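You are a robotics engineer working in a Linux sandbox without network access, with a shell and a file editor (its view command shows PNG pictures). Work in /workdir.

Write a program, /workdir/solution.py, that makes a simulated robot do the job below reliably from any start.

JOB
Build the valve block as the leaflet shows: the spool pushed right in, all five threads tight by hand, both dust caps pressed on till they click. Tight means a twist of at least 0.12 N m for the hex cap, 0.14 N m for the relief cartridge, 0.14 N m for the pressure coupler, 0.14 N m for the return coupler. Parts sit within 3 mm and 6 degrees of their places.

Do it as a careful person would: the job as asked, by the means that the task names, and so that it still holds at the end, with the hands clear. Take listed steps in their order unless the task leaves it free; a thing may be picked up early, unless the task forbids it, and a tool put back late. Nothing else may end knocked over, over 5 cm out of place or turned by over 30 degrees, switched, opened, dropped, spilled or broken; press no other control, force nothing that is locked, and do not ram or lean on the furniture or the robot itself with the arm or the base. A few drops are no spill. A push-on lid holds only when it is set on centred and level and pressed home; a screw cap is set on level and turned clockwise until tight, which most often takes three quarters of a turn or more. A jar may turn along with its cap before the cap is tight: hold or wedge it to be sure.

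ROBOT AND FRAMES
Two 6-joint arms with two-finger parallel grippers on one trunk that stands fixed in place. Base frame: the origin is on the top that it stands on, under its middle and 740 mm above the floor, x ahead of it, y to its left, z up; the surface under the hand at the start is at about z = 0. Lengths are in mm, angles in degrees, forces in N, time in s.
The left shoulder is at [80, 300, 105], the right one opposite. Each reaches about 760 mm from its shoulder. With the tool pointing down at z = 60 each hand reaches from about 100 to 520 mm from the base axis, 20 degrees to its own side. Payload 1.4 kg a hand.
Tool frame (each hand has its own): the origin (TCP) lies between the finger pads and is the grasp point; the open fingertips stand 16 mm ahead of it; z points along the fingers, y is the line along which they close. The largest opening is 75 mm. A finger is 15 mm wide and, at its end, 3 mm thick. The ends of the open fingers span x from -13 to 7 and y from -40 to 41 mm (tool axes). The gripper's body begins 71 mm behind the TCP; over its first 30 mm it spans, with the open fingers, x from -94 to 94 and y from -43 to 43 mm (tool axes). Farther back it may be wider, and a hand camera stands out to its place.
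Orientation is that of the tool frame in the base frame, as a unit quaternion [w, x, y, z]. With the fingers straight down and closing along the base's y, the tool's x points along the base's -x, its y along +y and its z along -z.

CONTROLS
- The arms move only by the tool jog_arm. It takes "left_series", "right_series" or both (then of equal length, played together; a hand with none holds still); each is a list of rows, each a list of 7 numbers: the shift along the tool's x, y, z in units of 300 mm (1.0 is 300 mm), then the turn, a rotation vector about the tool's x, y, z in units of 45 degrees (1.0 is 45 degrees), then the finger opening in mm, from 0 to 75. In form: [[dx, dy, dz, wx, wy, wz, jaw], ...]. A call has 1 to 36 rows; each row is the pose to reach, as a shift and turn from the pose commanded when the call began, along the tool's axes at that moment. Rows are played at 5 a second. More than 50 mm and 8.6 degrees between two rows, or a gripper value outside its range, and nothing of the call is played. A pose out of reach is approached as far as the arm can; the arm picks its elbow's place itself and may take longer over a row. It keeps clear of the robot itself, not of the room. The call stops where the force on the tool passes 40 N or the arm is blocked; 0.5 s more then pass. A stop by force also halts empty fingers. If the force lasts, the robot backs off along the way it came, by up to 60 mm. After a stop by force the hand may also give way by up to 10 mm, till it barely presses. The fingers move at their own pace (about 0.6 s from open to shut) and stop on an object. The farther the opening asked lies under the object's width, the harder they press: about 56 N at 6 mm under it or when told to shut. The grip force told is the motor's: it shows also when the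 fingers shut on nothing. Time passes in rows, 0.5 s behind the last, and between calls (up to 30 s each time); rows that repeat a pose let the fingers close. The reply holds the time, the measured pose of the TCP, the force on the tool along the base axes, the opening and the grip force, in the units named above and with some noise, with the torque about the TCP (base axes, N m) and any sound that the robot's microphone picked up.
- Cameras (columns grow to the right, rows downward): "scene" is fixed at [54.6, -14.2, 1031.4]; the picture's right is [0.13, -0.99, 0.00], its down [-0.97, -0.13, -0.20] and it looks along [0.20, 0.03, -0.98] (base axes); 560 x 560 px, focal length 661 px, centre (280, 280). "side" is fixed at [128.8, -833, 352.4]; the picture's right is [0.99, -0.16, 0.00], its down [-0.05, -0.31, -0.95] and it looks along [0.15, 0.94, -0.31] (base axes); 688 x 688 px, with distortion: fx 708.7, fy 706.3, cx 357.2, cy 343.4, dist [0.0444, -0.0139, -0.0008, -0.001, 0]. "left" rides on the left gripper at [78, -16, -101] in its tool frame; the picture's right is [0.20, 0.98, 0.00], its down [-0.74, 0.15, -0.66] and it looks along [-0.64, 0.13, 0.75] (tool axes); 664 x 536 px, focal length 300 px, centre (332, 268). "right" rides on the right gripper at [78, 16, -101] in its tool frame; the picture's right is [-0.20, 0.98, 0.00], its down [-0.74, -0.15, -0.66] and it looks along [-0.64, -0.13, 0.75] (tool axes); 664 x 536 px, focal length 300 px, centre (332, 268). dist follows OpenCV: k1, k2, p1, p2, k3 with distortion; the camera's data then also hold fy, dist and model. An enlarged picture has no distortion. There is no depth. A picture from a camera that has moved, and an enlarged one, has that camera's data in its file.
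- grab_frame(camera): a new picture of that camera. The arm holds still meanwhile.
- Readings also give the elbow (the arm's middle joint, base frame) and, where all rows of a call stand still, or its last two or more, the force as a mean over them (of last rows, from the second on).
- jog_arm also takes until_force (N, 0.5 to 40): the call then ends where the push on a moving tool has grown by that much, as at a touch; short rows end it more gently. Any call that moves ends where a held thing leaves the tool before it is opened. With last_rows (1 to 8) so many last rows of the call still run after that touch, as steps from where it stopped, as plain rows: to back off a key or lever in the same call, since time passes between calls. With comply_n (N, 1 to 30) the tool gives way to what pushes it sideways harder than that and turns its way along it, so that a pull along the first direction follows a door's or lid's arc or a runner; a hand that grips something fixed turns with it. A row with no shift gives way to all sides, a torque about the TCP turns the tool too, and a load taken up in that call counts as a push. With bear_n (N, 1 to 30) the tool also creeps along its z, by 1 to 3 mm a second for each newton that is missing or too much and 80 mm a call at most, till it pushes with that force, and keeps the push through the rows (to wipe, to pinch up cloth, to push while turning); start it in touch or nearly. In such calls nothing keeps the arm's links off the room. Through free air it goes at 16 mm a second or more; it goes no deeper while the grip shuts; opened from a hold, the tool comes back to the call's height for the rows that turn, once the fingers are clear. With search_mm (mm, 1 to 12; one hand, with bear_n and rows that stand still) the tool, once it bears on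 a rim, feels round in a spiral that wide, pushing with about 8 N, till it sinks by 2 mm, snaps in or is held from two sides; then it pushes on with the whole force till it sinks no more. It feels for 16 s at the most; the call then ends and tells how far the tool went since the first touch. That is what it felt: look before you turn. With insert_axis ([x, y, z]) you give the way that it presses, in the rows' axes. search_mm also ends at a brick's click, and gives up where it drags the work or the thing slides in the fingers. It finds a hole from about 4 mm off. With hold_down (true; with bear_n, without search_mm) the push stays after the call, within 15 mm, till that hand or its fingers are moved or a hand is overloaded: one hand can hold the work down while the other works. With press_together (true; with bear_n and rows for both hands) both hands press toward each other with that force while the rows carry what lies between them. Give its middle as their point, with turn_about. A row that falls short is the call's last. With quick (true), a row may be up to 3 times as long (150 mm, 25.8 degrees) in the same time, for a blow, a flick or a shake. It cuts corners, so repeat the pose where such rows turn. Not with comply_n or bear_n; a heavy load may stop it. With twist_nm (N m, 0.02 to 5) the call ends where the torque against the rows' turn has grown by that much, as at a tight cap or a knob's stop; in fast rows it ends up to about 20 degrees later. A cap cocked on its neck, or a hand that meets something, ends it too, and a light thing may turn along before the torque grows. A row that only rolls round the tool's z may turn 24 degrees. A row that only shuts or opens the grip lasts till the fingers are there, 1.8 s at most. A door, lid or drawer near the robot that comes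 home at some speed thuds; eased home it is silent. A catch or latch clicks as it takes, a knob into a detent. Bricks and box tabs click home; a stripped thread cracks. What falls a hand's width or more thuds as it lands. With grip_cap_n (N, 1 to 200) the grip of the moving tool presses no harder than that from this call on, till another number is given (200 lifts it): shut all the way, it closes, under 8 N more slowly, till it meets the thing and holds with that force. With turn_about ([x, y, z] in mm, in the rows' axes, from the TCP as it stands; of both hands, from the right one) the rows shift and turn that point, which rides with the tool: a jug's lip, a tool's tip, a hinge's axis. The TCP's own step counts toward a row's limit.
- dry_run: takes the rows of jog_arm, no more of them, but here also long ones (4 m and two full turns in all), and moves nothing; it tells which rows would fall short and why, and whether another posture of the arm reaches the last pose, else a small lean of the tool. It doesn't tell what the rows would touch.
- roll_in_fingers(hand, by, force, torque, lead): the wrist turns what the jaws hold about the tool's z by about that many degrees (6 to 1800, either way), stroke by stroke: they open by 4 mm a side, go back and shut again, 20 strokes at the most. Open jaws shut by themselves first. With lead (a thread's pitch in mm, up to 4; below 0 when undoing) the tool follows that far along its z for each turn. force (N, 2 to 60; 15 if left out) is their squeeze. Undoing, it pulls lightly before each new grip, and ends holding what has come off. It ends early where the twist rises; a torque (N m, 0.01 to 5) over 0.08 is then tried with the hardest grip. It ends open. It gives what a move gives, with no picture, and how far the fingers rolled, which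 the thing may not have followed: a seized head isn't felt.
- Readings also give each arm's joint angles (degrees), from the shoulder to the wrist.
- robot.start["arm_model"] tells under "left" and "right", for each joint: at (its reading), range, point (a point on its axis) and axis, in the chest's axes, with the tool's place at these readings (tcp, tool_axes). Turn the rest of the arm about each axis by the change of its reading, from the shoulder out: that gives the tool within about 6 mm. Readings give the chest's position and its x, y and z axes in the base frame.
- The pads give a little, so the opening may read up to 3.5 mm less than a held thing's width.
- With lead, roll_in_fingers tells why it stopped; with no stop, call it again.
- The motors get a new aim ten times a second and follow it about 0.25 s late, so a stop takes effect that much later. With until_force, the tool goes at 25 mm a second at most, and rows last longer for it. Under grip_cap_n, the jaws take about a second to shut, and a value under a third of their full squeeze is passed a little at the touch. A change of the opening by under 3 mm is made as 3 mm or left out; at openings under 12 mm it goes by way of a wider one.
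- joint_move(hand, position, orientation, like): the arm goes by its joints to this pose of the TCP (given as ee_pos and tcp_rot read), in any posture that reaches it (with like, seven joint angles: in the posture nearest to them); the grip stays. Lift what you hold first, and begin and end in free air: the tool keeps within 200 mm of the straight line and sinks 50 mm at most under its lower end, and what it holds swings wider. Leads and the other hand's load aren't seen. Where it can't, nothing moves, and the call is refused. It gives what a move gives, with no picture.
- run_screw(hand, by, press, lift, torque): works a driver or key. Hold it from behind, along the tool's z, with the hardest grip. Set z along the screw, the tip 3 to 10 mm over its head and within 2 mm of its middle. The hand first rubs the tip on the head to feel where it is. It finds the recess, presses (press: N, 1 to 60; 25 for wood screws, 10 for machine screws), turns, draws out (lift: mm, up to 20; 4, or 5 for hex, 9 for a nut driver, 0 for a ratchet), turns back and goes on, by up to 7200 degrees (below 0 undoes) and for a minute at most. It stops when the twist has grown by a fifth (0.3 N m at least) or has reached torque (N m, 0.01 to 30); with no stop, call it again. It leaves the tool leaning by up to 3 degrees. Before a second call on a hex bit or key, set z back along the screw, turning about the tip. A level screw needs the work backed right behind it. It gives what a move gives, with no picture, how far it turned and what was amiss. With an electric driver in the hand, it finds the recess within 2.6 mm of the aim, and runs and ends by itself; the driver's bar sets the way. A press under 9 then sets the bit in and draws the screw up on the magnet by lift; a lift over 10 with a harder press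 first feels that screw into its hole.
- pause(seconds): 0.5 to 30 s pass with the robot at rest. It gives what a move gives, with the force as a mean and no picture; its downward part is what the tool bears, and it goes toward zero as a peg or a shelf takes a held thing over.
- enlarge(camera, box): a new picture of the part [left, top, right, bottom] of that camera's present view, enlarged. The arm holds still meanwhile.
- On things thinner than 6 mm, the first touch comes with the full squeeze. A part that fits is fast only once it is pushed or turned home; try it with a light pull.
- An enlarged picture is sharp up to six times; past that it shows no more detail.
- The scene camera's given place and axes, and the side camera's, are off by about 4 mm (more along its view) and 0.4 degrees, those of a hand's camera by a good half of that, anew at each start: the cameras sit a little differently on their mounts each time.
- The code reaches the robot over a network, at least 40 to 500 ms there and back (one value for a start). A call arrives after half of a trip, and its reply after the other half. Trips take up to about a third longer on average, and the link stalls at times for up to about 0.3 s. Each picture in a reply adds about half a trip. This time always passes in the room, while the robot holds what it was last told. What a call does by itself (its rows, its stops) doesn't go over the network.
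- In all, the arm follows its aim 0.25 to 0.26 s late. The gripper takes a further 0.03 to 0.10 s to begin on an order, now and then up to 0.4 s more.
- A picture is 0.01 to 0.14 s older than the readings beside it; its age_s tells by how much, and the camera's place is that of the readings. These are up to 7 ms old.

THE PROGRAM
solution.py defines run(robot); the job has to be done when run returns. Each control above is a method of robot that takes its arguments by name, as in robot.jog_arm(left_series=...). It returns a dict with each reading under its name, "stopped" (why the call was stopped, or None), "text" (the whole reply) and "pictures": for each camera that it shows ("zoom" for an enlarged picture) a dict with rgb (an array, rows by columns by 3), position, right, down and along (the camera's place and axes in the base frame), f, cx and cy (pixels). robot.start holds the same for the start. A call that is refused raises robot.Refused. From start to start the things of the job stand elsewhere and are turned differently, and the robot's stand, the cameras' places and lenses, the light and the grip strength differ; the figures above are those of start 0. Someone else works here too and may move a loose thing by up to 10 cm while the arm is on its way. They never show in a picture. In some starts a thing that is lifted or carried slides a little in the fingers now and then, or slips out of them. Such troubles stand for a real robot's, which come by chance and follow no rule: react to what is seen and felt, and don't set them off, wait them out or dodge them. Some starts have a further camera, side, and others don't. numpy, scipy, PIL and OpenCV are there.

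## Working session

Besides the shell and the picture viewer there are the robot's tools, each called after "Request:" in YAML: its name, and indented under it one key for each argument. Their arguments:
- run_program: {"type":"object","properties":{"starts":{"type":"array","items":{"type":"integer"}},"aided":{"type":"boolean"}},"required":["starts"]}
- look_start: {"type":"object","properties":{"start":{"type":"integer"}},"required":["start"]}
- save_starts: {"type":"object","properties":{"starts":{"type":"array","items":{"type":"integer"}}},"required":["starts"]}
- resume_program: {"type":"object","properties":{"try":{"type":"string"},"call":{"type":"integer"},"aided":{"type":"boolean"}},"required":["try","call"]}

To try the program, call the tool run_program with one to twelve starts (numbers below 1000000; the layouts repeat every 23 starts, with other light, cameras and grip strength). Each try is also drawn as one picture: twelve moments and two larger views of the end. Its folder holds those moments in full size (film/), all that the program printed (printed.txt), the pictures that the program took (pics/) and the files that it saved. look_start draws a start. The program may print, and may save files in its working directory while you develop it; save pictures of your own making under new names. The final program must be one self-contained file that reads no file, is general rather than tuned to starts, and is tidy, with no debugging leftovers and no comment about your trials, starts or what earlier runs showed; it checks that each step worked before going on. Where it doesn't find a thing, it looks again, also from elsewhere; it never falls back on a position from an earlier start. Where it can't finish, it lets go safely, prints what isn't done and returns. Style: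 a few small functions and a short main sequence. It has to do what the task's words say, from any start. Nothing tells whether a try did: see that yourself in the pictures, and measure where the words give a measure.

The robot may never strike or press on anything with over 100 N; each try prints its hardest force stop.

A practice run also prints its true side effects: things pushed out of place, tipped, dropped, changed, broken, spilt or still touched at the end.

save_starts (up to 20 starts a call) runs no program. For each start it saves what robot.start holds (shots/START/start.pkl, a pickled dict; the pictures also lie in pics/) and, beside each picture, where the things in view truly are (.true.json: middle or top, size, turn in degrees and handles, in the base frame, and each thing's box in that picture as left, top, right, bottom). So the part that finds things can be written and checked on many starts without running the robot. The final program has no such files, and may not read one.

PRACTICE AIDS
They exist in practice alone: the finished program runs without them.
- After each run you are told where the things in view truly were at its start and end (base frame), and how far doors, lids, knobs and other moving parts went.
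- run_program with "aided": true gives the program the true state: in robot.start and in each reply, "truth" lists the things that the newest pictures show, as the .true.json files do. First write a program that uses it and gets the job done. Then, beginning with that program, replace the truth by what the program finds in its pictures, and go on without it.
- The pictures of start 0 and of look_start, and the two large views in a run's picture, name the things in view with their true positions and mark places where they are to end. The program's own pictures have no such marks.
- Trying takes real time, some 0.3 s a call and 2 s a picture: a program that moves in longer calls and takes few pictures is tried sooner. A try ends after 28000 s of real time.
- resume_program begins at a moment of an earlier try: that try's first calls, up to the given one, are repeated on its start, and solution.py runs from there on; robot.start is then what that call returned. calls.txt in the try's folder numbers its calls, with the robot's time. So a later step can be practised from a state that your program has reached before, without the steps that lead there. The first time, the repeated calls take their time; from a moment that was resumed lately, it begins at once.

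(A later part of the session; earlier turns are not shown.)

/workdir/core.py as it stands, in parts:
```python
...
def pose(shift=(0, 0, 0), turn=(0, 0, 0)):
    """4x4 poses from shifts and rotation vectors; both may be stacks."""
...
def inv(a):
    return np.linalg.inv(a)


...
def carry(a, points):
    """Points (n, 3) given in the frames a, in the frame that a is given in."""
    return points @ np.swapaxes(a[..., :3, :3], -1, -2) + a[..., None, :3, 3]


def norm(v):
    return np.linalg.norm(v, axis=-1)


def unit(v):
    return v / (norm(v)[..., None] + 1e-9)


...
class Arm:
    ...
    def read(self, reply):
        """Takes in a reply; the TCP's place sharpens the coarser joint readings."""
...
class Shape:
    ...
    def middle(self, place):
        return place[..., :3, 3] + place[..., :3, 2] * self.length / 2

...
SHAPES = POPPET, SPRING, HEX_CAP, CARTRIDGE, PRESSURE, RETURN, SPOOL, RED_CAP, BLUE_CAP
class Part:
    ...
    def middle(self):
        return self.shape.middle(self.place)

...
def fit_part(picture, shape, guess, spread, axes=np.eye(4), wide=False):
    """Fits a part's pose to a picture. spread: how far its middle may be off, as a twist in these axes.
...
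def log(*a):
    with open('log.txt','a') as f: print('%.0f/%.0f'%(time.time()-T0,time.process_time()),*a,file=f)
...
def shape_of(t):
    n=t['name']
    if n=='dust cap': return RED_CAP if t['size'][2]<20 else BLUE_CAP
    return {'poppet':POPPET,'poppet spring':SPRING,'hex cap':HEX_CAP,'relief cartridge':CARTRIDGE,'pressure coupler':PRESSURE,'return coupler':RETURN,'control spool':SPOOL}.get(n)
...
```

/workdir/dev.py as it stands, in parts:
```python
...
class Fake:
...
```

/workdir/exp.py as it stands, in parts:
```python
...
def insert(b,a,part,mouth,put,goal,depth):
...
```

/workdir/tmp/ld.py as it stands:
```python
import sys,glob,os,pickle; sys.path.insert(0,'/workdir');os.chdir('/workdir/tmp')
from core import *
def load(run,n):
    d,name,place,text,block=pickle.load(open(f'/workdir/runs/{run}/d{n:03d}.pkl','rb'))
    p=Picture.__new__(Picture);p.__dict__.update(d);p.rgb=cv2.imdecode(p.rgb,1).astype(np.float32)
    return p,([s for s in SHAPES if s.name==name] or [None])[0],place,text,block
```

View /workdir/tmp/o.png

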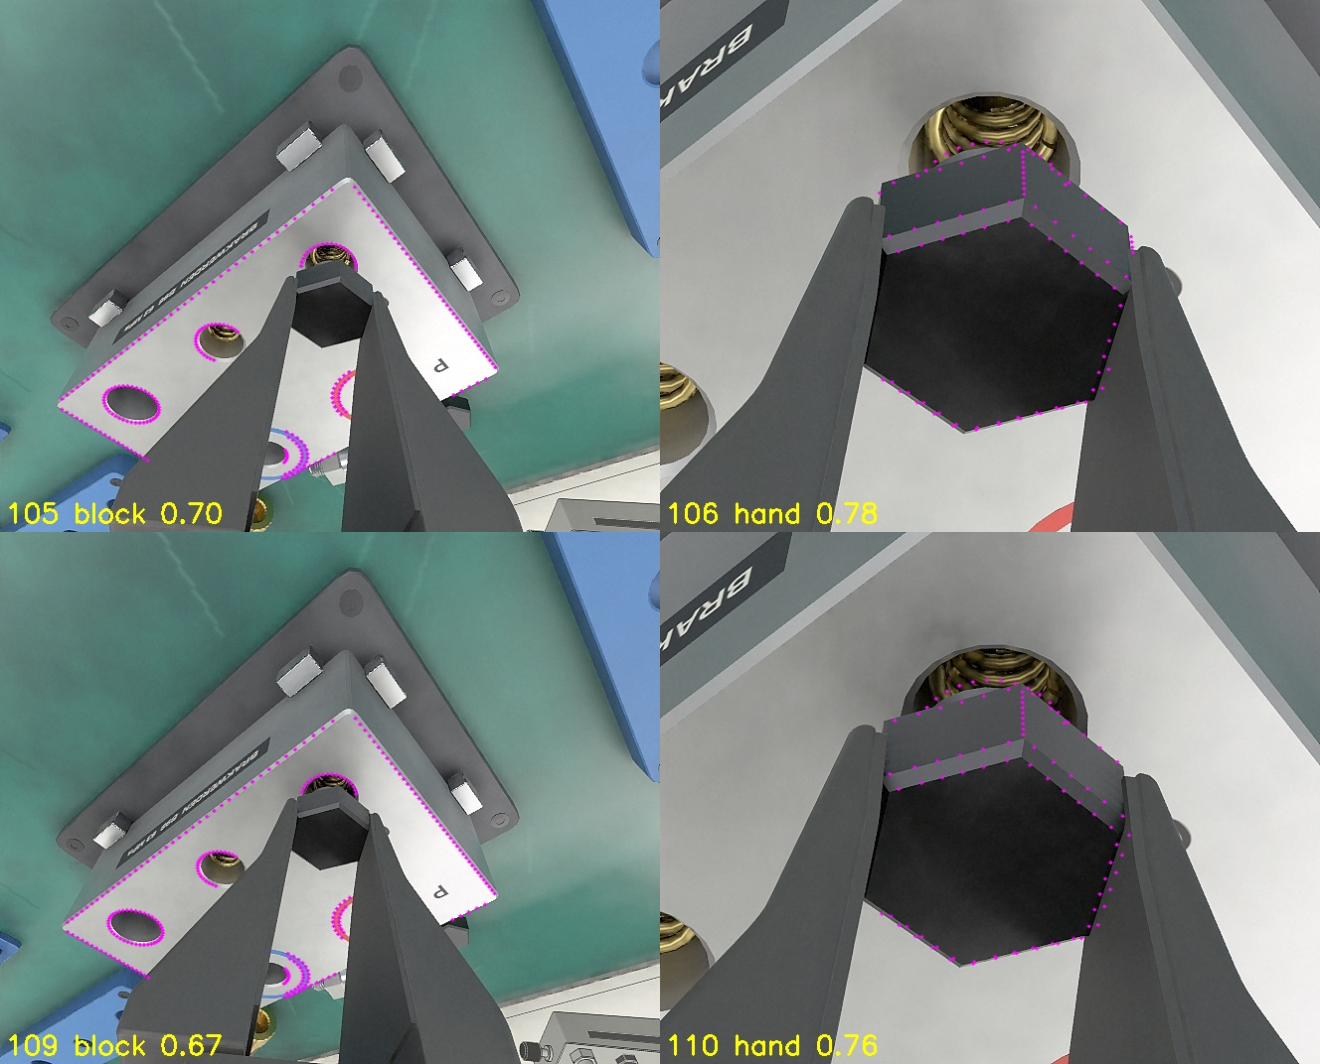

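```bash
cd /workdir; for r in 115 116 118 119 120 122; do echo "--- $r"; tmp/L 017_start$r 110 | grep -v '#' | grep -E "==|set_in|look_in|setback" | awk '/==/{printf "\n%s %s %s:", $3,$4,$NF} /set_in/{printf " (%s %s)", $3,$4} /look_in/{sub(/.*look_in \[[^]]*\] /,""); sub(/\].*/,"]"); printf " L%s", $0} /setback/{printf " !!"}' | grep -v "^hex\|^spool"; done; tmp/L 017_start116 100 | awk '/== red/,/^end/' | grep -E "==|feed|above|set_in|stop" | cut -d' ' -f2-; python3 -c "
import sys; sys.path.insert(0,'.')
from dev import *
for t in Fake(0).start['truth']: print(t['name'],t['size'],t.get('tilt'))"
```

```text
--- 115

poppet at CV1: (-10.6 2.4) (6.5 1.6) L[14.8 1.1 0.9]
poppet at CV2: (-7.6 2.2) (7.4 0.5) L[14.7 1.2 0.2]
spring at CV1: (-8.4 3.5) (5.8 1.4) L[10.1 1. 0.9]
spring at CV2: (-7.5 3.2) (4.6 0.4) L[8.7 1.3 1.5]
relief cartridge RV: (-2.3 3.6) (13.6 0.6) L[14. 0.3 0.2] L[20. 0.5 0.5]
pressure coupler P: (-6.7 4.6) (4.7 0.7) L[2.9 0.6 0.4] L[9. 0.2 0.3]
return coupler T: (-6.3 1.4) (2.9 0.2) L[2.2 0.9 0.5] L[8.7 0.7 0.1]
red dust P: (-9.2 1.8) (14.6 0.2) L[13.8 0.5 0.3]
blue dust T: (-11.5 4.8) (9.2 0.8) L[9. 0.6 0.4]
--- 116

poppet at CV1: (-7.4 2.0) (7.9 0.4) L[13.1 1.1 0.6]
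poppet at CV2: (-8.0 2.6) (8.4 0.7) L[14.9 1. 0.4]
spring at CV1: (-6.2 1.3) (6.1 1.5) L[9.7 1.3 1.2]
spring at CV2: (-6.2 2.0) (5.3 1.4) L[10.9 0.9 0.7]
relief cartridge RV: (-5.9 2.8) (13.5 0.4) L[14.2 0.4 0.4] L[19.6 0.2 0.5]
pressure coupler P: (-6.0 2.8) (3.0 0.2) L[3. 0.3 0.5] L[9.3 0.2 0.4]
return coupler T: !! (-6.9 11.0) (0.0 2.7) (-1.0 5.8) (2.7 0.6) L[2.3 1.2 0.2] L[9. 0.8 0.8]
red dust P: (-8.8 1.6) (14.0 0.2) L[14. 0.3 0.2]
blue dust T: (-8.9 1.3) (9.3 0.3) L[9.1 1. 0.6]
--- 118

poppet at CV1: (-6.3 1.5) (8.5 0.9) L[13.1 1.2 1.]
poppet at CV2: !! !! L[12.2 1.4 1.4] L[13. 1.1 1.8] (-10.0 1.7) (6.1 0.8) L[12.5 1.2 1.1]
spring at CV1: (-8.9 2.9) (4.6 0.6) L[11.2 1. 0.8]
spring at CV2: (-8.0 1.9) (5.5 1.4) L[8.8 0.8 1.6]
relief cartridge RV: (-5.5 0.6) (14.1 0.1) L[14.4 0.3 0.5] L[19.9 0.4 0.7]
pressure coupler P: (-7.4 3.7) (2.1 0.2) L[2.9 0.3 0.5] !! L[7.6 0.1 0.5] L[9.2 0. 0.6]
return coupler T: (-5.6 2.5) (2.4 0.2) L[2.6 0.7 0.2] L[8.8 0.7 0.3]
red dust P: (-6.4 2.9) (14.8 0.4) L[14.2 0.1 0.5]
blue dust T: (-7.1 1.3) (9.0 1.1) L[8.8 0.9 2.]
--- 119

poppet at CV1: (-8.7 0.2) (6.7 0.8) L[13.1 1.2 0.6]
poppet at CV2: (-5.3 1.6) (9.1 0.5) L[13.5 1.2 0.9]
spring at CV1: (-4.8 1.3) (7.3 0.9) L[9.1 1. 0.6]
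spring at CV2: (-4.9 1.8) (6.0 0.8) L[10.3 0.7 0.9]
relief cartridge RV: (-7.9 1.2) (12.7 0.4) L[14. 0.4 0.6] L[19.9 0.6 0.7]
pressure coupler P: (-5.1 4.8) (2.7 0.2) L[3.1 0.3 0.4] L[8.7 0.8 0.]
return coupler T: (-8.1 6.5) (-1.2 8.2) (2.8 0.3) L[2.6 0.7 0.6] L[8.8 0.7 0.5]
red dust P: (-5.6 2.0) (14.8 0.4) L[13.6 0.7 0.4]
blue dust T: (-6.9 2.7) (9.2 0.6) L[9.4 0.6 0.5]
--- 120

poppet at CV1: (-4.8 3.4) (7.7 0.3) L[14.1 1.1 0.8]
poppet at CV2: (-7.2 3.0) (6.7 0.4) L[11.8 1.4 1.8]
spring at CV1: (-9.8 3.9) (3.6 0.7) L[11.5 1.1 0.8]
spring at CV2: (-10.4 1.7) (3.2 0.6) L[10.5 1.1 1.1]
relief cartridge RV: (-5.3 1.7) (13.9 0.1) L[14.4 0.2 0.5] L[20. 0.4 0.5]
pressure coupler P: (-8.1 2.1) (2.0 0.1) L[3. 0.2 0.7] L[9. 0.4 0.6]
return coupler T: (-2.3 6.8) (2.9 0.3) L[2.8 0.7 0.1] L[8.7 0.6 0.2]
red dust P: (-6.8 6.1) (14.1 0.3) L[14. 0.4 0.5]
blue dust T: (-10.4 4.4) (20.2 4.8) (18.9 4.2) (14.9 2.1) L[8.3 0.7 0.8] (8.2 0.3) (9.4 0.3) L[9.8 0.4 0.9]
--- 122

poppet at CV1: (-3.7 1.4) (9.6 0.3) L[13.1 1.2 1.]
poppet at CV2: (-3.9 0.5) (9.7 0.4) L[14.5 1.1 0.3]
spring at CV1: (-8.4 3.1) (3.2 0.6) L[10.7 1.1 0.9]
spring at CV2: (-6.3 3.1) !! (-11.6 3.5) (3.8 0.5) L[10.5 0.9 0.4]
relief cartridge RV: (-5.0 4.4) (13.2 0.6) L[13.6 0.5 0.2] L[19.1 0.3 0.2]
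pressure coupler P: (-9.2 2.6) (2.5 0.2) L[3.4 0.1 0.7] L[9.4 0.1 0.6]
return coupler T: (-9.2 2.4) (3.0 0.4) L[2.7 0.7 0.5] L[8.8 0.6 0.5]
red dust P: (-7.9 3.1) (15.7 1.4) L[14.1 0.7 0.1]
blue dust T: (-6.9 4.9) (11.1 1.1) L[7.9 0.2 0.4]
== red dust cap at P
set_in -8.8 1.6
above [0.6 -0.1 1.6 0. -0.]
feed F 0 stride 4 sway 0 [0.9 0.2 -0.8 0.2 -0.3] [1.1, -1.9, 2.3]
feed F 0 stride 5.0 sway 0 [0.3 -0.1 -6.5 -0.1 0.1] [0.5, 0.2, 0.8]
feed F 0 stride 8.4 sway 0 [0.2 0.2 -13. 0. 0.1] [0.1, -1.1, 2.0]
feed F 0 stride 3.0 sway 0 [0.4 0.3 -13.1 0. 0.1] [1.4, -2.5, 3.9]
feed F 2 stride 1.5 sway 1.5 [0.4 0.1 -13.1 -0.2 -0.1] [-0.8, 1.4, 1.7]
feed F 4 stride 1.5 sway 1.5 [0.3 0. -13.5 -0.1 -0.1] [-1.2, 1.6, 3.6]
feed F 6 stride 1.5 sway 1.5 [0.3 -0.1 -14. -0.2 -0.] [-1.4, 1.1, 5.2]
stop: None ['heard: snap']
feed F 8 stride 1.5 sway 1.5 [0.1 -0.8 -15.4 -0.5 0.1] [-1.9, 1.3, 6.5]
set_in 14.0 0.2
== blue dust cap at T
set_in -8.9 1.3
above [-0.2 -0.1 2. -0.3 0.1]
feed F 0 stride 4 sway 0 [0.7 1.5 0.6 0.1 -0.1] [3.4, -3.8, 3.6]
feed F 0 stride 2.8 sway 0 [0.8 1.5 0.5 0.1 -0.1] [2.6, -2.8, 2.8]
feed F 1 stride 1.5 sway 1.5 [-0.4 0.4 -1.4 -0.3 0.3] [-2.3, 2.2, 0.2]
feed F 1 stride 2.9 sway 0 [-0.7 -0.3 -1.7 -0.3 0.2] [1.8, -3.2, 3.4]
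feed F 2 stride 1.5 sway 1.5 [-0.8 -0. -7.7 -0.7 0.8] [-1.2, -0.8, -0.6]
feed F 2 stride 3.3 sway 0 [-0.8 -0.5 -8.5 -0.3 0.4] [2.0, -3.7, 5.5]
feed F 4 stride 1.5 sway 1.5 [-0.5 -1. -8.9 -0.3 0.1] [-1.5, 1.4, 4.0]
feed F 6 stride 1.5 sway 1.5 [-0.5 -1. -9.3 -0.4 0.1] [-1.2, 0.0, 5.6]
stop: None ['heard: snap']
feed F 8 stride 1.5 sway 0.0 [-0.4 -0.9 -10.4 -0.4 0.1] [1.2, -2.1, 9.8]
set_in 9.3 0.3
poppet [15.0, 15.0, 18.0] 0
poppet spring [14.0, 14.0, 15.0] 0
poppet [15.0, 15.0, 18.0] 0
poppet spring [14.0, 14.0, 15.0] 90
control spool [24.0, 24.0, 106.0] 90
hex cap [25.0, 22.0, 19.0] 0
hex cap [25.0, 22.0, 19.0] 0
relief cartridge [30.0, 26.0, 58.0] 90
pressure coupler [28.0, 24.0, 44.0] 90
return coupler [31.0, 29.0, 54.0] 88
dust cap [24.0, 24.0, 18.0] 0
dust cap [26.0, 26.0, 22.0] 0
valve block [150.0, 96.0, 52.0] 0
leaflet [420.0, 193.0, 265.0] 0
seal box [110.0, 75.0, 60.0] 0
carton [200.0, 130.0, 110.0] 0
```

```bash
cd /workdir; cat tmp/x11.py; timeout 550 python3 tmp/x11.py 115 116 118 119 120 122 2>&1 | tail -20
```

```text
from ld import *
import re
for s in sys.argv[1:]:
    run='017_start'+s;out=[]
    L=open(f'/workdir/runs/{run}/log.txt').read()
    for n,met in re.findall(r'#(\d+) pre (\S+)',L):
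        if float(met)<.45: continue
        p,sh,place,t,block=load(run,int(n))
        pl,m=fit_part(p,sh,place,(5,5,6,1.5,1.5,3),wide=True)
        d=sh.middle(pl)-sh.middle(place);sight=unit(sh.middle(place)-p.camera[:3,3])
        out.append('%s %s%d,%d: %.1f (%.2f>%.2f)'%(n,sh.name[:4],*sh.middle(place)[:2]//10,d@sight,float(met),m))
    print(s,'; '.join(out[:17]))
115 72 popp39,12: -0.4 (0.87>0.89); 83 popp19,-5: -0.2 (0.79>0.81); 94 spri40,5: 4.8 (0.76>0.80); 105 spri19,3: 2.3 (0.67>0.71); 116 hex 32,25: 0.0 (0.78>0.79); 128 hex 17,-9: 0.2 (0.78>0.77); 142 hex 38,19: 0.1 (0.78>0.77); 154 reli14,1: 0.4 (0.78>0.79); 166 spoo22,-22: -0.0 (0.70>0.69); 175 pres28,-35: 0.0 (0.51>0.49); 187 retu41,-20: -0.3 (0.66>0.69); 199 red 17,30: -1.1 (0.71>0.67); 208 blue22,35: -1.2 (0.50>0.55)
116 59 popp14,-13: 0.1 (0.87>0.85); 70 popp14,-5: 0.2 (0.80>0.85); 81 spri18,-1: 0.9 (0.84>0.84); 92 spri41,16: 4.9 (0.78>0.81); 103 hex 40,29: -0.1 (0.88>0.89); 115 hex 15,-2: 0.1 (0.84>0.84); 127 hex 41,29: 0.1 (0.89>0.90); 139 hex 38,5: -0.3 (0.81>0.84); 151 hex 11,-4: 0.1 (0.81>0.80); 165 reli38,-35: 0.1 (0.84>0.83); 177 spoo23,-23: -0.1 (0.74>0.73); 186 pres38,-2: -0.3 (0.72>0.71); 210 retu41,-17: 0.1 (0.73>0.73); 226 red 15,37: -0.2 (0.70>0.70); 235 blue40,23: -0.5 (0.57>0.60)
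118 135 popp16,13: 0.1 (0.85>0.85); 191 popp14,-9: 0.2 (0.88>0.87); 202 spri38,10: 3.3 (0.80>0.84); 213 spri27,-8: 0.9 (0.67>0.66); 218 spri8,-8: 1.1 (0.78>0.79); 229 hex 37,28: 0.1 (0.81>0.82); 243 hex 37,15: -0.1 (0.84>0.85); 255 hex 11,10: -0.0 (0.79>0.79); 267 reli13,-1: -0.1 (0.78>0.76); 271 reli12,-3: 0.2 (0.77>0.76); 283 spoo22,-22: 0.5 (0.67>0.66); 292 pres27,-22: -0.5 (0.61>0.61); 307 retu41,-10: -0.5 (0.65>0.68); 319 red 20,33: -0.1 (0.74>0.75)
119 51 popp34,20: 0.2 (0.87>0.89); 62 popp11,2: 0.2 (0.88>0.87); 73 spri31,35: 3.4 (0.86>0.85); 84 spri32,25: 2.4 (0.84>0.85); 95 hex 40,28: -0.0 (0.89>0.87); 107 hex 22,21: -0.1 (0.86>0.86); 119 hex 41,34: 0.0 (0.91>0.91); 131 reli34,-4: -0.0 (0.85>0.84); 143 spoo17,-16: -0.0 (0.75>0.74); 152 pres34,6: 0.1 (0.73>0.71); 156 pres10,2: 0.7 (0.61>0.70); 168 retu18,-6: -1.7 (0.69>0.72); 182 red 16,41: -0.4 (0.79>0.77); 191 blue20,48: 0.0 (0.58>0.59)
120 57 popp41,8: 0.1 (0.86>0.85); 68 popp33,21: 0.0 (0.90>0.90); 79 spri13,-5: 0.8 (0.87>0.86); 90 spri37,8: 1.8 (0.76>0.77); 101 hex 17,19: -0.0 (0.81>0.83); 113 hex 38,13: -0.1 (0.74>0.74); 125 reli45,-23: 0.1 (0.88>0.87); 137 spoo22,-32: 0.2 (0.62>0.61); 146 pres14,-23: -0.5 (0.67>0.67); 150 pres43,-38: -0.2 (0.78>0.77); 162 retu14,-14: -0.6 (0.63>0.65); 174 red 18,31: -1.4 (0.65>0.62); 195 blue30,-10: -0.2 (0.57>0.56)
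122 56 popp38,1: 0.1 (0.89>0.91); 67 popp17,22: -0.1 (0.79>0.79); 78 spri32,4: 4.2 (0.74>0.77); 89 spri33,28: 3.6 (0.71>0.75); 95 spri24,28: 1.9 (0.74>0.76); 106 hex 32,15: -0.4 (0.70>0.72); 118 hex 37,5: 0.1 (0.79>0.77); 130 reli46,-24: -0.0 (0.73>0.72); 134 reli47,-39: 0.1 (0.84>0.83); 146 spoo22,-32: 0.1 (0.63>0.62); 155 pres37,-15: -0.4 (0.56>0.54); 159 pres39,-43: -0.1 (0.69>0.68); 171 retu11,-15: 0.1 (0.70>0.70); 183 red 7,9: 0.3 (0.73>0.74)
```

```bash
cd /workdir; tmp/L 017_start121 140 | grep -vE "guess|survey|tile" | awk '/== poppet at CV1/,0' | grep -E "==|pre|grip|move|setback|#.*poppet|stop" | head -60
```

```text
446/95 == poppet at CV1
452/96 #50 poppet 0.51
452/97 move right 48 True pitch 15.0
459/97 #51 pre 0.91
459/97 pre 0.91 [-0.2 0.6 -0.1]
464/97 grip 13.9 15.1
503/99 == poppet at CV2
510/100 #61 poppet 0.52
510/100 move right 52 True pitch 15.0
519/100 #62 pre 0.07
519/100 pre 0.07 [-0. -0.1 -0.]
519/100 !! setback the poppet isn't where it was
531/101 #63 poppet 0.09
537/102 rivals [('popp', 2, 0.14, 0.28), ('popp', 89, 0.11, 0.09), ('pres', 90, 0.11, 0.05)]
537/102 #64 poppet 0.28
538/103 move right 49 True pitch 0.0
548/103 #65 pre 0.33
548/103 pre 0.33 [1.3 -3.5 0.1]
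560/103 grip 0.0 15.1
560/103 !! setback the fingers missed the poppet
570/104 rivals [('pres', 93, 0.15, 0.08), ('popp', 177, 0.13, 0.13), ('popp', 0, 0.12, 0.11)]
570/104 #66 pressure coupler 0.08
575/105 rivals [('popp', 3, 0.15, 0.28), ('pres', 87, 0.14, 0.06), ('pres', 90, 0.08, 0.03)]
575/105 #67 poppet 0.28
575/105 move right 49 True pitch 0.0
581/105 #68 pre 0.29
581/105 pre 0.29 [-0.1 -2.5 0.1]
581/105 !! setback the poppet isn't where it was
591/107 rivals [('popp', 3, 0.13, 0.15), ('popp', 178, 0.12, 0.12), ('pres', 89, 0.12, 0.07)]
591/107 #69 poppet 0.15
605/111 #71 poppet 0.49
614/114 #74 poppet 0.10
628/115 #75 poppet 0.58
629/115 move right 40 True pitch 30.0
640/115 #76 pre 0.77
640/115 pre 0.77 [1.7 -0.4 0.3]
647/115 grip 0.0 15.1
647/115 !! setback the fingers missed the poppet
663/116 #77 poppet 0.59
664/116 move right 36 True pitch 30.0
675/117 #78 pre 0.75
675/117 pre 0.75 [2.2 -0.8 -0.3]
682/117 grip 0.2 15.1
682/117 !! setback the fingers missed the poppet
692/118 #79 poppet 0.58
692/118 move right 38 True pitch 30.0
703/118 #80 pre 0.90
703/118 pre 0.9 [-0.2 -0.2 -1.2]
709/118 grip 0.6 15.1
709/118 !! setback the fingers missed the poppet
728/119 #81 poppet 0.60
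728/119 move right 39 True pitch 30.0
740/120 #82 pre 0.74
740/120 pre 0.74 [0.8 -1.9 0.]
750/120 grip 0.0 15.1
750/120 !! setback the fingers missed the poppet
767/121 #83 poppet 0.62
767/121 move right 39 True pitch 30.0
780/121 #84 pre 0.77
780/121 pre 0.77 [1.1 -0.3 0.2]
```

```bash
cd /workdir; tmp/S 017_start121 3 500 75 76 78 79 80 82; cd tmp; cat > x12.py <<'EOF'
from ld import *
for n in (75,76,77,78,79,80,81,82,83,84):
    p,sh,place,t,block=load('017_start121',n)
    sight=unit(sh.middle(place)-p.camera[:3,3]);res=[]
    for d in (-6,-3,0,3,6,9):
        pl,m=fit_part(p,sh,pose(d*sight)@place,(2,2,2,1.5,1.5,3))
        res.append('%.1f:%.2f'%(sh.middle(pl)[2],m))
    print(n,t,sh.middle(place),sight.round(2),round(norm(sh.middle(place)-p.camera[:3,3])),res)
EOF
python3 x12.py
```

```text
75 poppet 0.58 [385.1 122.5  10.7] [ 0.2 -0.1 -1. ] 215 ['16.3:0.84', '12.3:0.88', '11.3:0.88', '10.2:0.88', '5.2:0.78', '2.6:0.79']
76 pre 0.77 [386.8 122.1  11. ] [-0.  -0.1 -1. ] 179 ['16.4:0.74', '13.4:0.76', '11.0:0.79', '7.1:0.90', '6.4:0.90', '3.9:0.81']
77 poppet 0.59 [383.5 126.7  11.2] [-0.   0.1 -1. ] 220 ['16.3:0.84', '13.5:0.87', '12.3:0.88', '10.1:0.87', '5.6:0.80', '3.7:0.78']
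78 pre 0.75 [385.7 125.9  11. ] [-0.1 -0.  -1. ] 174 ['16.3:0.68', '13.0:0.73', '10.9:0.75', '6.2:0.88', '5.4:0.87', '4.6:0.87']
79 poppet 0.58 [379.7 134.9   7.8] [-0.1  0.1 -1. ] 224 ['12.5:0.77', '8.5:0.83', '7.5:0.85', '6.5:0.85', '5.1:0.84', '-0.2:0.71']
80 pre 0.90 [379.5 134.7   6.7] [-0.1  0.1 -1. ] 179 ['12.0:0.76', '8.1:0.84', '6.0:0.89', '5.1:0.90', '1.4:0.80', '-1.2:0.76']
81 poppet 0.60 [387.8 133.9  11.3] [ 0.1  0.1 -1. ] 214 ['16.3:0.82', '13.5:0.85', '12.3:0.87', '9.9:0.86', '5.7:0.79', '3.6:0.76']
82 pre 0.74 [388.6 132.   11.3] [ 0.   0.1 -1. ] 178 ['16.7:0.58', '13.3:0.67', '11.2:0.71', '6.8:0.85', '5.4:0.88', '4.0:0.87']
83 poppet 0.62 [393.4 131.7  11.6] [ 0.1 -0.1 -1. ] 218 ['15.4:0.89', '13.6:0.92', '12.6:0.91', '11.0:0.90', '6.0:0.82', '3.7:0.80']
84 pre 0.77 [394.5 131.5  11.7] [ 0.   0.1 -1. ] 179 ['17.0:0.69', '14.0:0.76', '11.5:0.77', '7.3:0.87', '6.6:0.88', '1.6:0.68']
```

View /workdir/tmp/o.png

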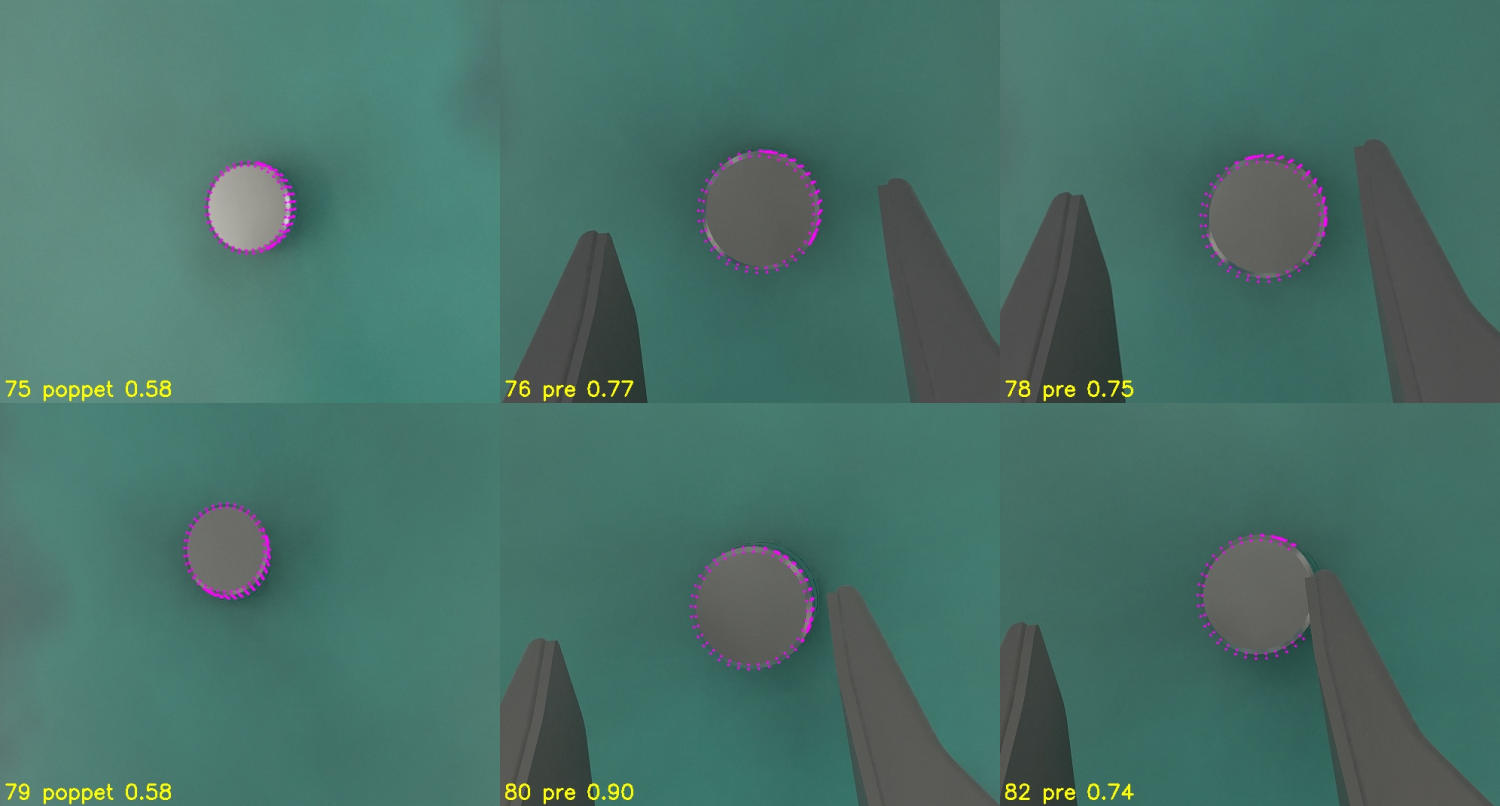

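```bash
cd /workdir/tmp; cat > x13.py <<'EOF'
from ld import *
import re,dev,collections
R=collections.defaultdict(lambda:([],[]))
for run in sys.argv[1:]:
    s=int(run.split('start')[1]);tr=dev.Fake(s%23).start['truth'];tb=[t for t in tr if t['name']=='valve block'][0];B=pose(np.array(tb['centre'])*(X+Y),Z*tb['yaw'])
    L=open(f'/workdir/runs/{run}/log.txt').read();L=L.split('== ')[0]
    for n,name,t in re.findall(r'#(\d+) ([a-z ]+) (\d\.\d+)',L):
        if name not in [x.name for x in SHAPES]: continue
        d,_,place,text,block=pickle.load(open(f'/workdir/runs/{run}/d{int(n):03d}.pkl','rb'));sh=[x for x in SHAPES if x.name==name][0]
        m=carry(inv(block),sh.middle(place)[None])[0]
        e=[(norm(m-carry(inv(B),np.array([x['centre']]))[0]),x['tilt']) for x in tr if dev.shape_of(x) is sh]
        e=min(e) if e else (99,0)
        if e[0]<9: R[name][0].append((float(t),e[1]))
        elif float(t)>.13: R[name][1].append((float(t),int(m[0]),int(m[1])))
for k,(a,b) in R.items():
    print(k,'TRUE',' '.join('%.2f%s'%(t,'*' if 5<x and k[:3] in('hex','spr','pop','red','blu') else '') for t,x in sorted(a)[:14]),'median',np.median([t for t,_ in a]));print('   FALSE',sorted(b)[::-1][:10])
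EOF
python3 x13.py $(cd ../runs; ls -d 017*)
```

```text
spring TRUE 0.22* 0.28* 0.53 0.54 0.57 0.58 0.59 0.60 0.61 0.62 0.62 0.63 0.64 0.66 median 0.605
   FALSE [(0.34, -303, -8), (0.26, 54, -135), (0.23, 73, 241)]
hex cap TRUE 0.19 0.26 0.62 0.63 0.63* 0.63* 0.65 0.66 0.66 0.68 0.70 0.71 0.71 0.74 median 0.68
   FALSE [(0.3, 719, -159), (0.29, 719, -205), (0.26, 719, -259), (0.26, -714, 238), (0.26, -719, 152), (0.24, 710, 190), (0.23, 719, -158), (0.23, 713, 213), (0.23, -716, -139), (0.22, 719, -126)]
poppet TRUE 0.33 0.34 0.39 0.39 0.40 0.40 0.41 0.42 0.43 0.43 0.44 0.45 0.46 0.47 median 0.43
   FALSE [(0.32, 294, -45), (0.28, 0, -28), (0.25, 200, -46), (0.24, -4, -28), (0.23, 726, 342), (0.23, 201, -50), (0.23, -1, -31), (0.21, 206, -50), (0.19, 160, 202), (0.18, 546, 363)]
return coupler TRUE 0.53 0.59 0.61 0.64 0.64 0.67 0.72 0.73 median 0.64
   FALSE []
relief cartridge TRUE 0.23 0.43 0.44 0.57 0.58 0.65 0.71 0.76 0.79 median 0.58
   FALSE []
blue dust cap TRUE 0.36 0.39 0.42 0.45 0.47 0.48 0.50 0.51 0.52 median 0.47
   FALSE [(0.15, 208, -62), (0.14, 194, -42), (0.14, -140, -5)]
red dust cap TRUE 0.62 0.69 0.76 0.78 0.79 0.80 0.84 median 0.78
   FALSE []
spool TRUE 0.48 0.51 0.51 0.52 0.53 0.54 0.55 median 0.52
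   FALSE []
pressure coupler TRUE 0.21 0.32 0.32 0.34 0.37 0.38 0.41 0.47 median 0.355
   FALSE [(0.21, -709, -286), (0.2, 708, 193), (0.18, 716, -192), (0.18, 708, 163), (0.18, -709, -257), (0.17, 716, -252), (0.16, -708, 31), (0.16, -709, -26), (0.15, -708, 311), (0.15, -708, 86)]
```

```bash
cd /workdir; for r in 115 116 117 118 119 120 122; do echo "--- $r"; tmp/L 017_start$r 110 | grep -E "==|stroke|tighten" | awk '/==/{if(n)printf "\n"; n=0; name=$3" "$NF; tot=0} /strokes/{printf "%s p%s s%s:", name,$5,$6; n=1} / stroke /{tot+=$3; if($7=="True") printf " [%d @%d]", $3,tot} /tighten/{printf " %s>%s%s", $3,$4,substr($5,1,1)}'; done; grep -h "stop:" runs/017_start122/log.txt | head -5
```

```text
--- 115
hex CV1 p0.0 s180: [161 @1421] 101.0>119.6F [1 @1422] 0.7>0.8T
hex CV2 p0.0 s180: [161 @1417] 100.3>120.1F [0 @1417] 0.4>0.4T
relief RV p0.0 s180: [165 @1423] -0.5>15.0F [3 @1426] 3.2>7.9T
pressure P p0.0 s180: [10 @1444] 10.2>32.4F [7 @1451] 7.3>9.9T
return T p15.0 s160: [6 @1437] 5.8>6.4T
--- 116
hex CV1 p0.0 s180: [178 @1433] 118.3>134.8F [15 @1448] 15.0>15.2T
hex CV2 p0.0 s180: [4 @1443] 3.8>17.0F [18 @1461] 17.5>22.2T
relief RV p0.0 s180: [158 @1418] -0.3>21.4F [1 @1419] 1.2>1.4T
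pressure P p0.0 s180: [167 @1427] -0.0>6.6T
return T p15.0 s180: [167 @1426] 0.2>14.4F [1 @1427] 1.0>1.2T
--- 117
hex CV1 p0.0 s180: [163 @1421] 102.7>120.1F [1 @1422] 1.0>1.5T
hex CV2 p0.0 s180: [162 @1422] 102.1>120.2F [1 @1423] 0.9>0.8T
relief RV p0.0 s180: [175 @1434] 0.5>17.1F [5 @1439] 4.5>16.4F [4 @1443] 3.7>3.9T
--- 118
hex CV1 p0.0 s180: [177 @1433] 117.2>129.4F [10 @1443] 9.8>13.9T
hex CV2 p0.0 s180: [163 @1422] 102.5>115.2F [0 @1422] -0.2>1.4T
relief RV p0.0 s180: [169 @1428] -0.3>6.8T
pressure P p0.0 s180:pressure P p0.0 s180: [178 @1437] -0.3>7.3T
return T p0.0 s100: [25 @1422] 25.4>32.5T
--- 119
hex CV1 p0.0 s180: [163 @1423] 102.3>120.1F [1 @1424] 0.9>0.9T
hex CV2 p0.0 s180: [162 @1418] 101.9>120.4F [1 @1419] 0.8>1.1T
relief RV p0.0 s180: [166 @1426] -0.0>6.7T
pressure P p0.0 s180: [159 @1419] -0.4>12.8F [1 @1420] 1.3>1.7T
return T p0.0 s180: [163 @1423] -0.4>19.5F [1 @1424] 1.4>2.7T
--- 120
hex CV1 p0.0 s180: [163 @1422] 102.5>120.0F [1 @1423] 0.6>0.8T
hex CV2 p0.0 s180: [173 @1430] 113.3>133.9F [15 @1445] 15.2>15.2T
relief RV p0.0 s180: [161 @1420] -0.1>19.7F [0 @1420] 0.2>0.4T
pressure P p0.0 s180: [166 @1426] -0.2>7.4T
return T p0.0 s180: [167 @1422] 0.1>1.7T
--- 122
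hex CV1 p0.0 s180: [161 @1419] 100.3>101.4T
hex CV2 p0.0 s180: [161 @1420] 100.7>117.1F [1 @1421] 1.2>0.8T
relief RV p0.0 s180: [166 @1425] -0.3>13.7F [2 @1427] 1.6>2.0T
pressure P p0.0 s180: [165 @1425] -0.0>23.4F [3 @1428] 3.1>5.8T
return T p0.0 s180: [161 @1421] -0.0>1.4T
1216/126     stop: stopped in row 24 (left hand): the torque grew by the amount asked; the commanded pose is now the measured one []
1227/126     stop: stopped in row 3 (left hand): the torque grew by the amount asked; the commanded pose is now the measured one []
1563/131     stop: stopped in row 23 (right hand): the torque grew by the amount asked; the commanded pose is now the measured one []
1581/131     stop: stopped in row 20 (right hand): the torque grew by the amount asked; the commanded pose is now the measured one []
1592/132     stop: stopped in row 2 (right hand): the torque grew by the amount asked; the commanded pose is now the measured one []
```

```bash
cd /workdir/tmp; cat > x14.py <<'EOF'
from ld import *
import dev
P=[]
for s in range(23):
    tr=dev.Fake(s).start['truth'];tb=[t for t in tr if t['name']=='valve block'][0];B=pose(np.array(tb['centre'])*(X+Y),Z*tb['yaw'])
    o=[]
    for t in tr:
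        m=carry(inv(B),np.array([t['centre']]))[0]
        if dev.shape_of(t): P.append(m)
        elif t['name']!='valve block': o.append('%s %d,%d %s'%(t['name'][:4],m[0],m[1],'x'.join('%d'%v for v in t['size']) if t['name']!='leaflet' else ''))
    print(s,tb['centre'][:2],tb['yaw'],'; '.join(o))
P=np.array(P);print(P.min(0),P.max(0),np.sort(norm(P[:,:2]*(1,1.6)))[-12:])
EOF
python3 x14.py; grep -B3 -A3 "stop: stopped.*force" ../runs/017_start121/log.txt | cut -c1-220 | head -30
```

```text
0 [275.0, 30.0] -90.0 leaf 23,322 ; seal -415,428 110x75x60; cart 510,420 200x130x110
1 [275.0, 30.0] -90.0 leaf 51,302 ; seal -415,428 110x75x60; cart 510,420 200x130x110
2 [275.0, 80.0] -90.0 leaf -34,296 ; cart 510,420 200x130x110; seal -415,428 110x75x60
3 [275.0, 30.0] -90.0 leaf -48,315 ; seal -415,428 110x75x60; cart 510,420 200x130x110
4 [225.0, 80.0] -90.0 leaf 51,269 ; cart 510,420 200x130x110; seal -415,428 110x75x60
5 [275.0, -70.0] -90.0 leaf -114,296 ; seal -415,428 110x75x60; seal -550,420 110x75x60
6 [275.0, -270.0] -90.0 leaf 2,266 ; seal -550,420 110x75x60; clip -870,270 110x75x60
7 [275.0, -70.0] -90.0 leaf -118,258 ; seal -415,428 110x75x60; seal -550,420 110x75x60
8 [275.0, -70.0] -90.0 leaf 68,281 ; seal -415,428 110x75x60; seal -550,420 110x75x60
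9 [275.0, -70.0] -90.0 seal -415,428 110x75x60; leaf -48,325 ; seal -550,420 110x75x60
10 [275.0, 30.0] -90.0 leaf -68,275 ; seal -415,428 110x75x60; cart 510,420 200x130x110
11 [275.0, -70.0] -90.0 leaf -11,311 ; seal -415,428 110x75x60; seal -550,420 110x75x60
12 [275.0, 30.0] -90.0 leaf 11,298 ; seal -415,428 110x75x60; cart 510,420 200x130x110
13 [275.0, 30.0] -90.0 leaf 70,307 ; seal -415,428 110x75x60; cart 510,420 200x130x110
14 [275.0, 80.0] -90.0 leaf -76,315 ; cart 510,420 200x130x110; seal -415,428 110x75x60
15 [520.0, 25.0] 0.0 leaf -14,316 ; seal -415,428 110x75x60
16 [225.0, 180.0] -90.0 leaf -58,300 ; cart 510,420 200x130x110; seal -414,428 110x75x60
17 [275.0, 30.0] -90.0 leaf -85,303 ; seal -415,428 110x75x60; cart 510,420 200x130x110; seal -549,420 110x75x60
18 [275.0, -170.0] -90.0 leaf -7,303 ; seal -550,420 110x75x60; seal -414,428 110x75x60
19 [225.0, 80.0] -90.0 leaf 42,253 ; cart 510,420 200x130x110; seal -415,428 110x75x60
20 [275.0, 130.0] -90.0 leaf -27,308 ; cart 510,420 200x130x110; seal -414,428 110x75x60
21 [225.0, -20.0] -90.0 leaf 56,305 ; seal -414,428 110x75x60; cart 510,419 200x130x110
22 [275.0, 80.0] -90.0 leaf -46,315 ; cart 510,420 200x130x110; seal -415,428 110x75x60
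[-432. -237.    7.] [400. 253.  23.] [410.03 411.76 412.77 423.58 425.43 428.64 429.05 432.07 434.44 439.56 440.5  501.48]
1621/273     rivals [('popp', 90, 0.16, 0.12), ('pres', 89, 0.14, 0.09), ('hex ', 63, 0.13, 0.09)]
1621/273      #225 poppet 0.12
1621/273 survey [501.4 436.4   0. ] 14 98 22
1624/273     stop: stopped in row 8 (left hand): the force on the tool passed its limit at 40 N (the readings are from after the stop); the commanded pose is now the mea []
1625/273 !! view failed left [  38.2   47.    58.3   44.     1.3 -103.8]
1629/274     rivals [('spri', 90, 0.11, 0.09), ('spoo', 89, 0.1, 0.05), ('spri', 91, 0.09, 0.07)]
1629/274      #226 spring 0.09
```

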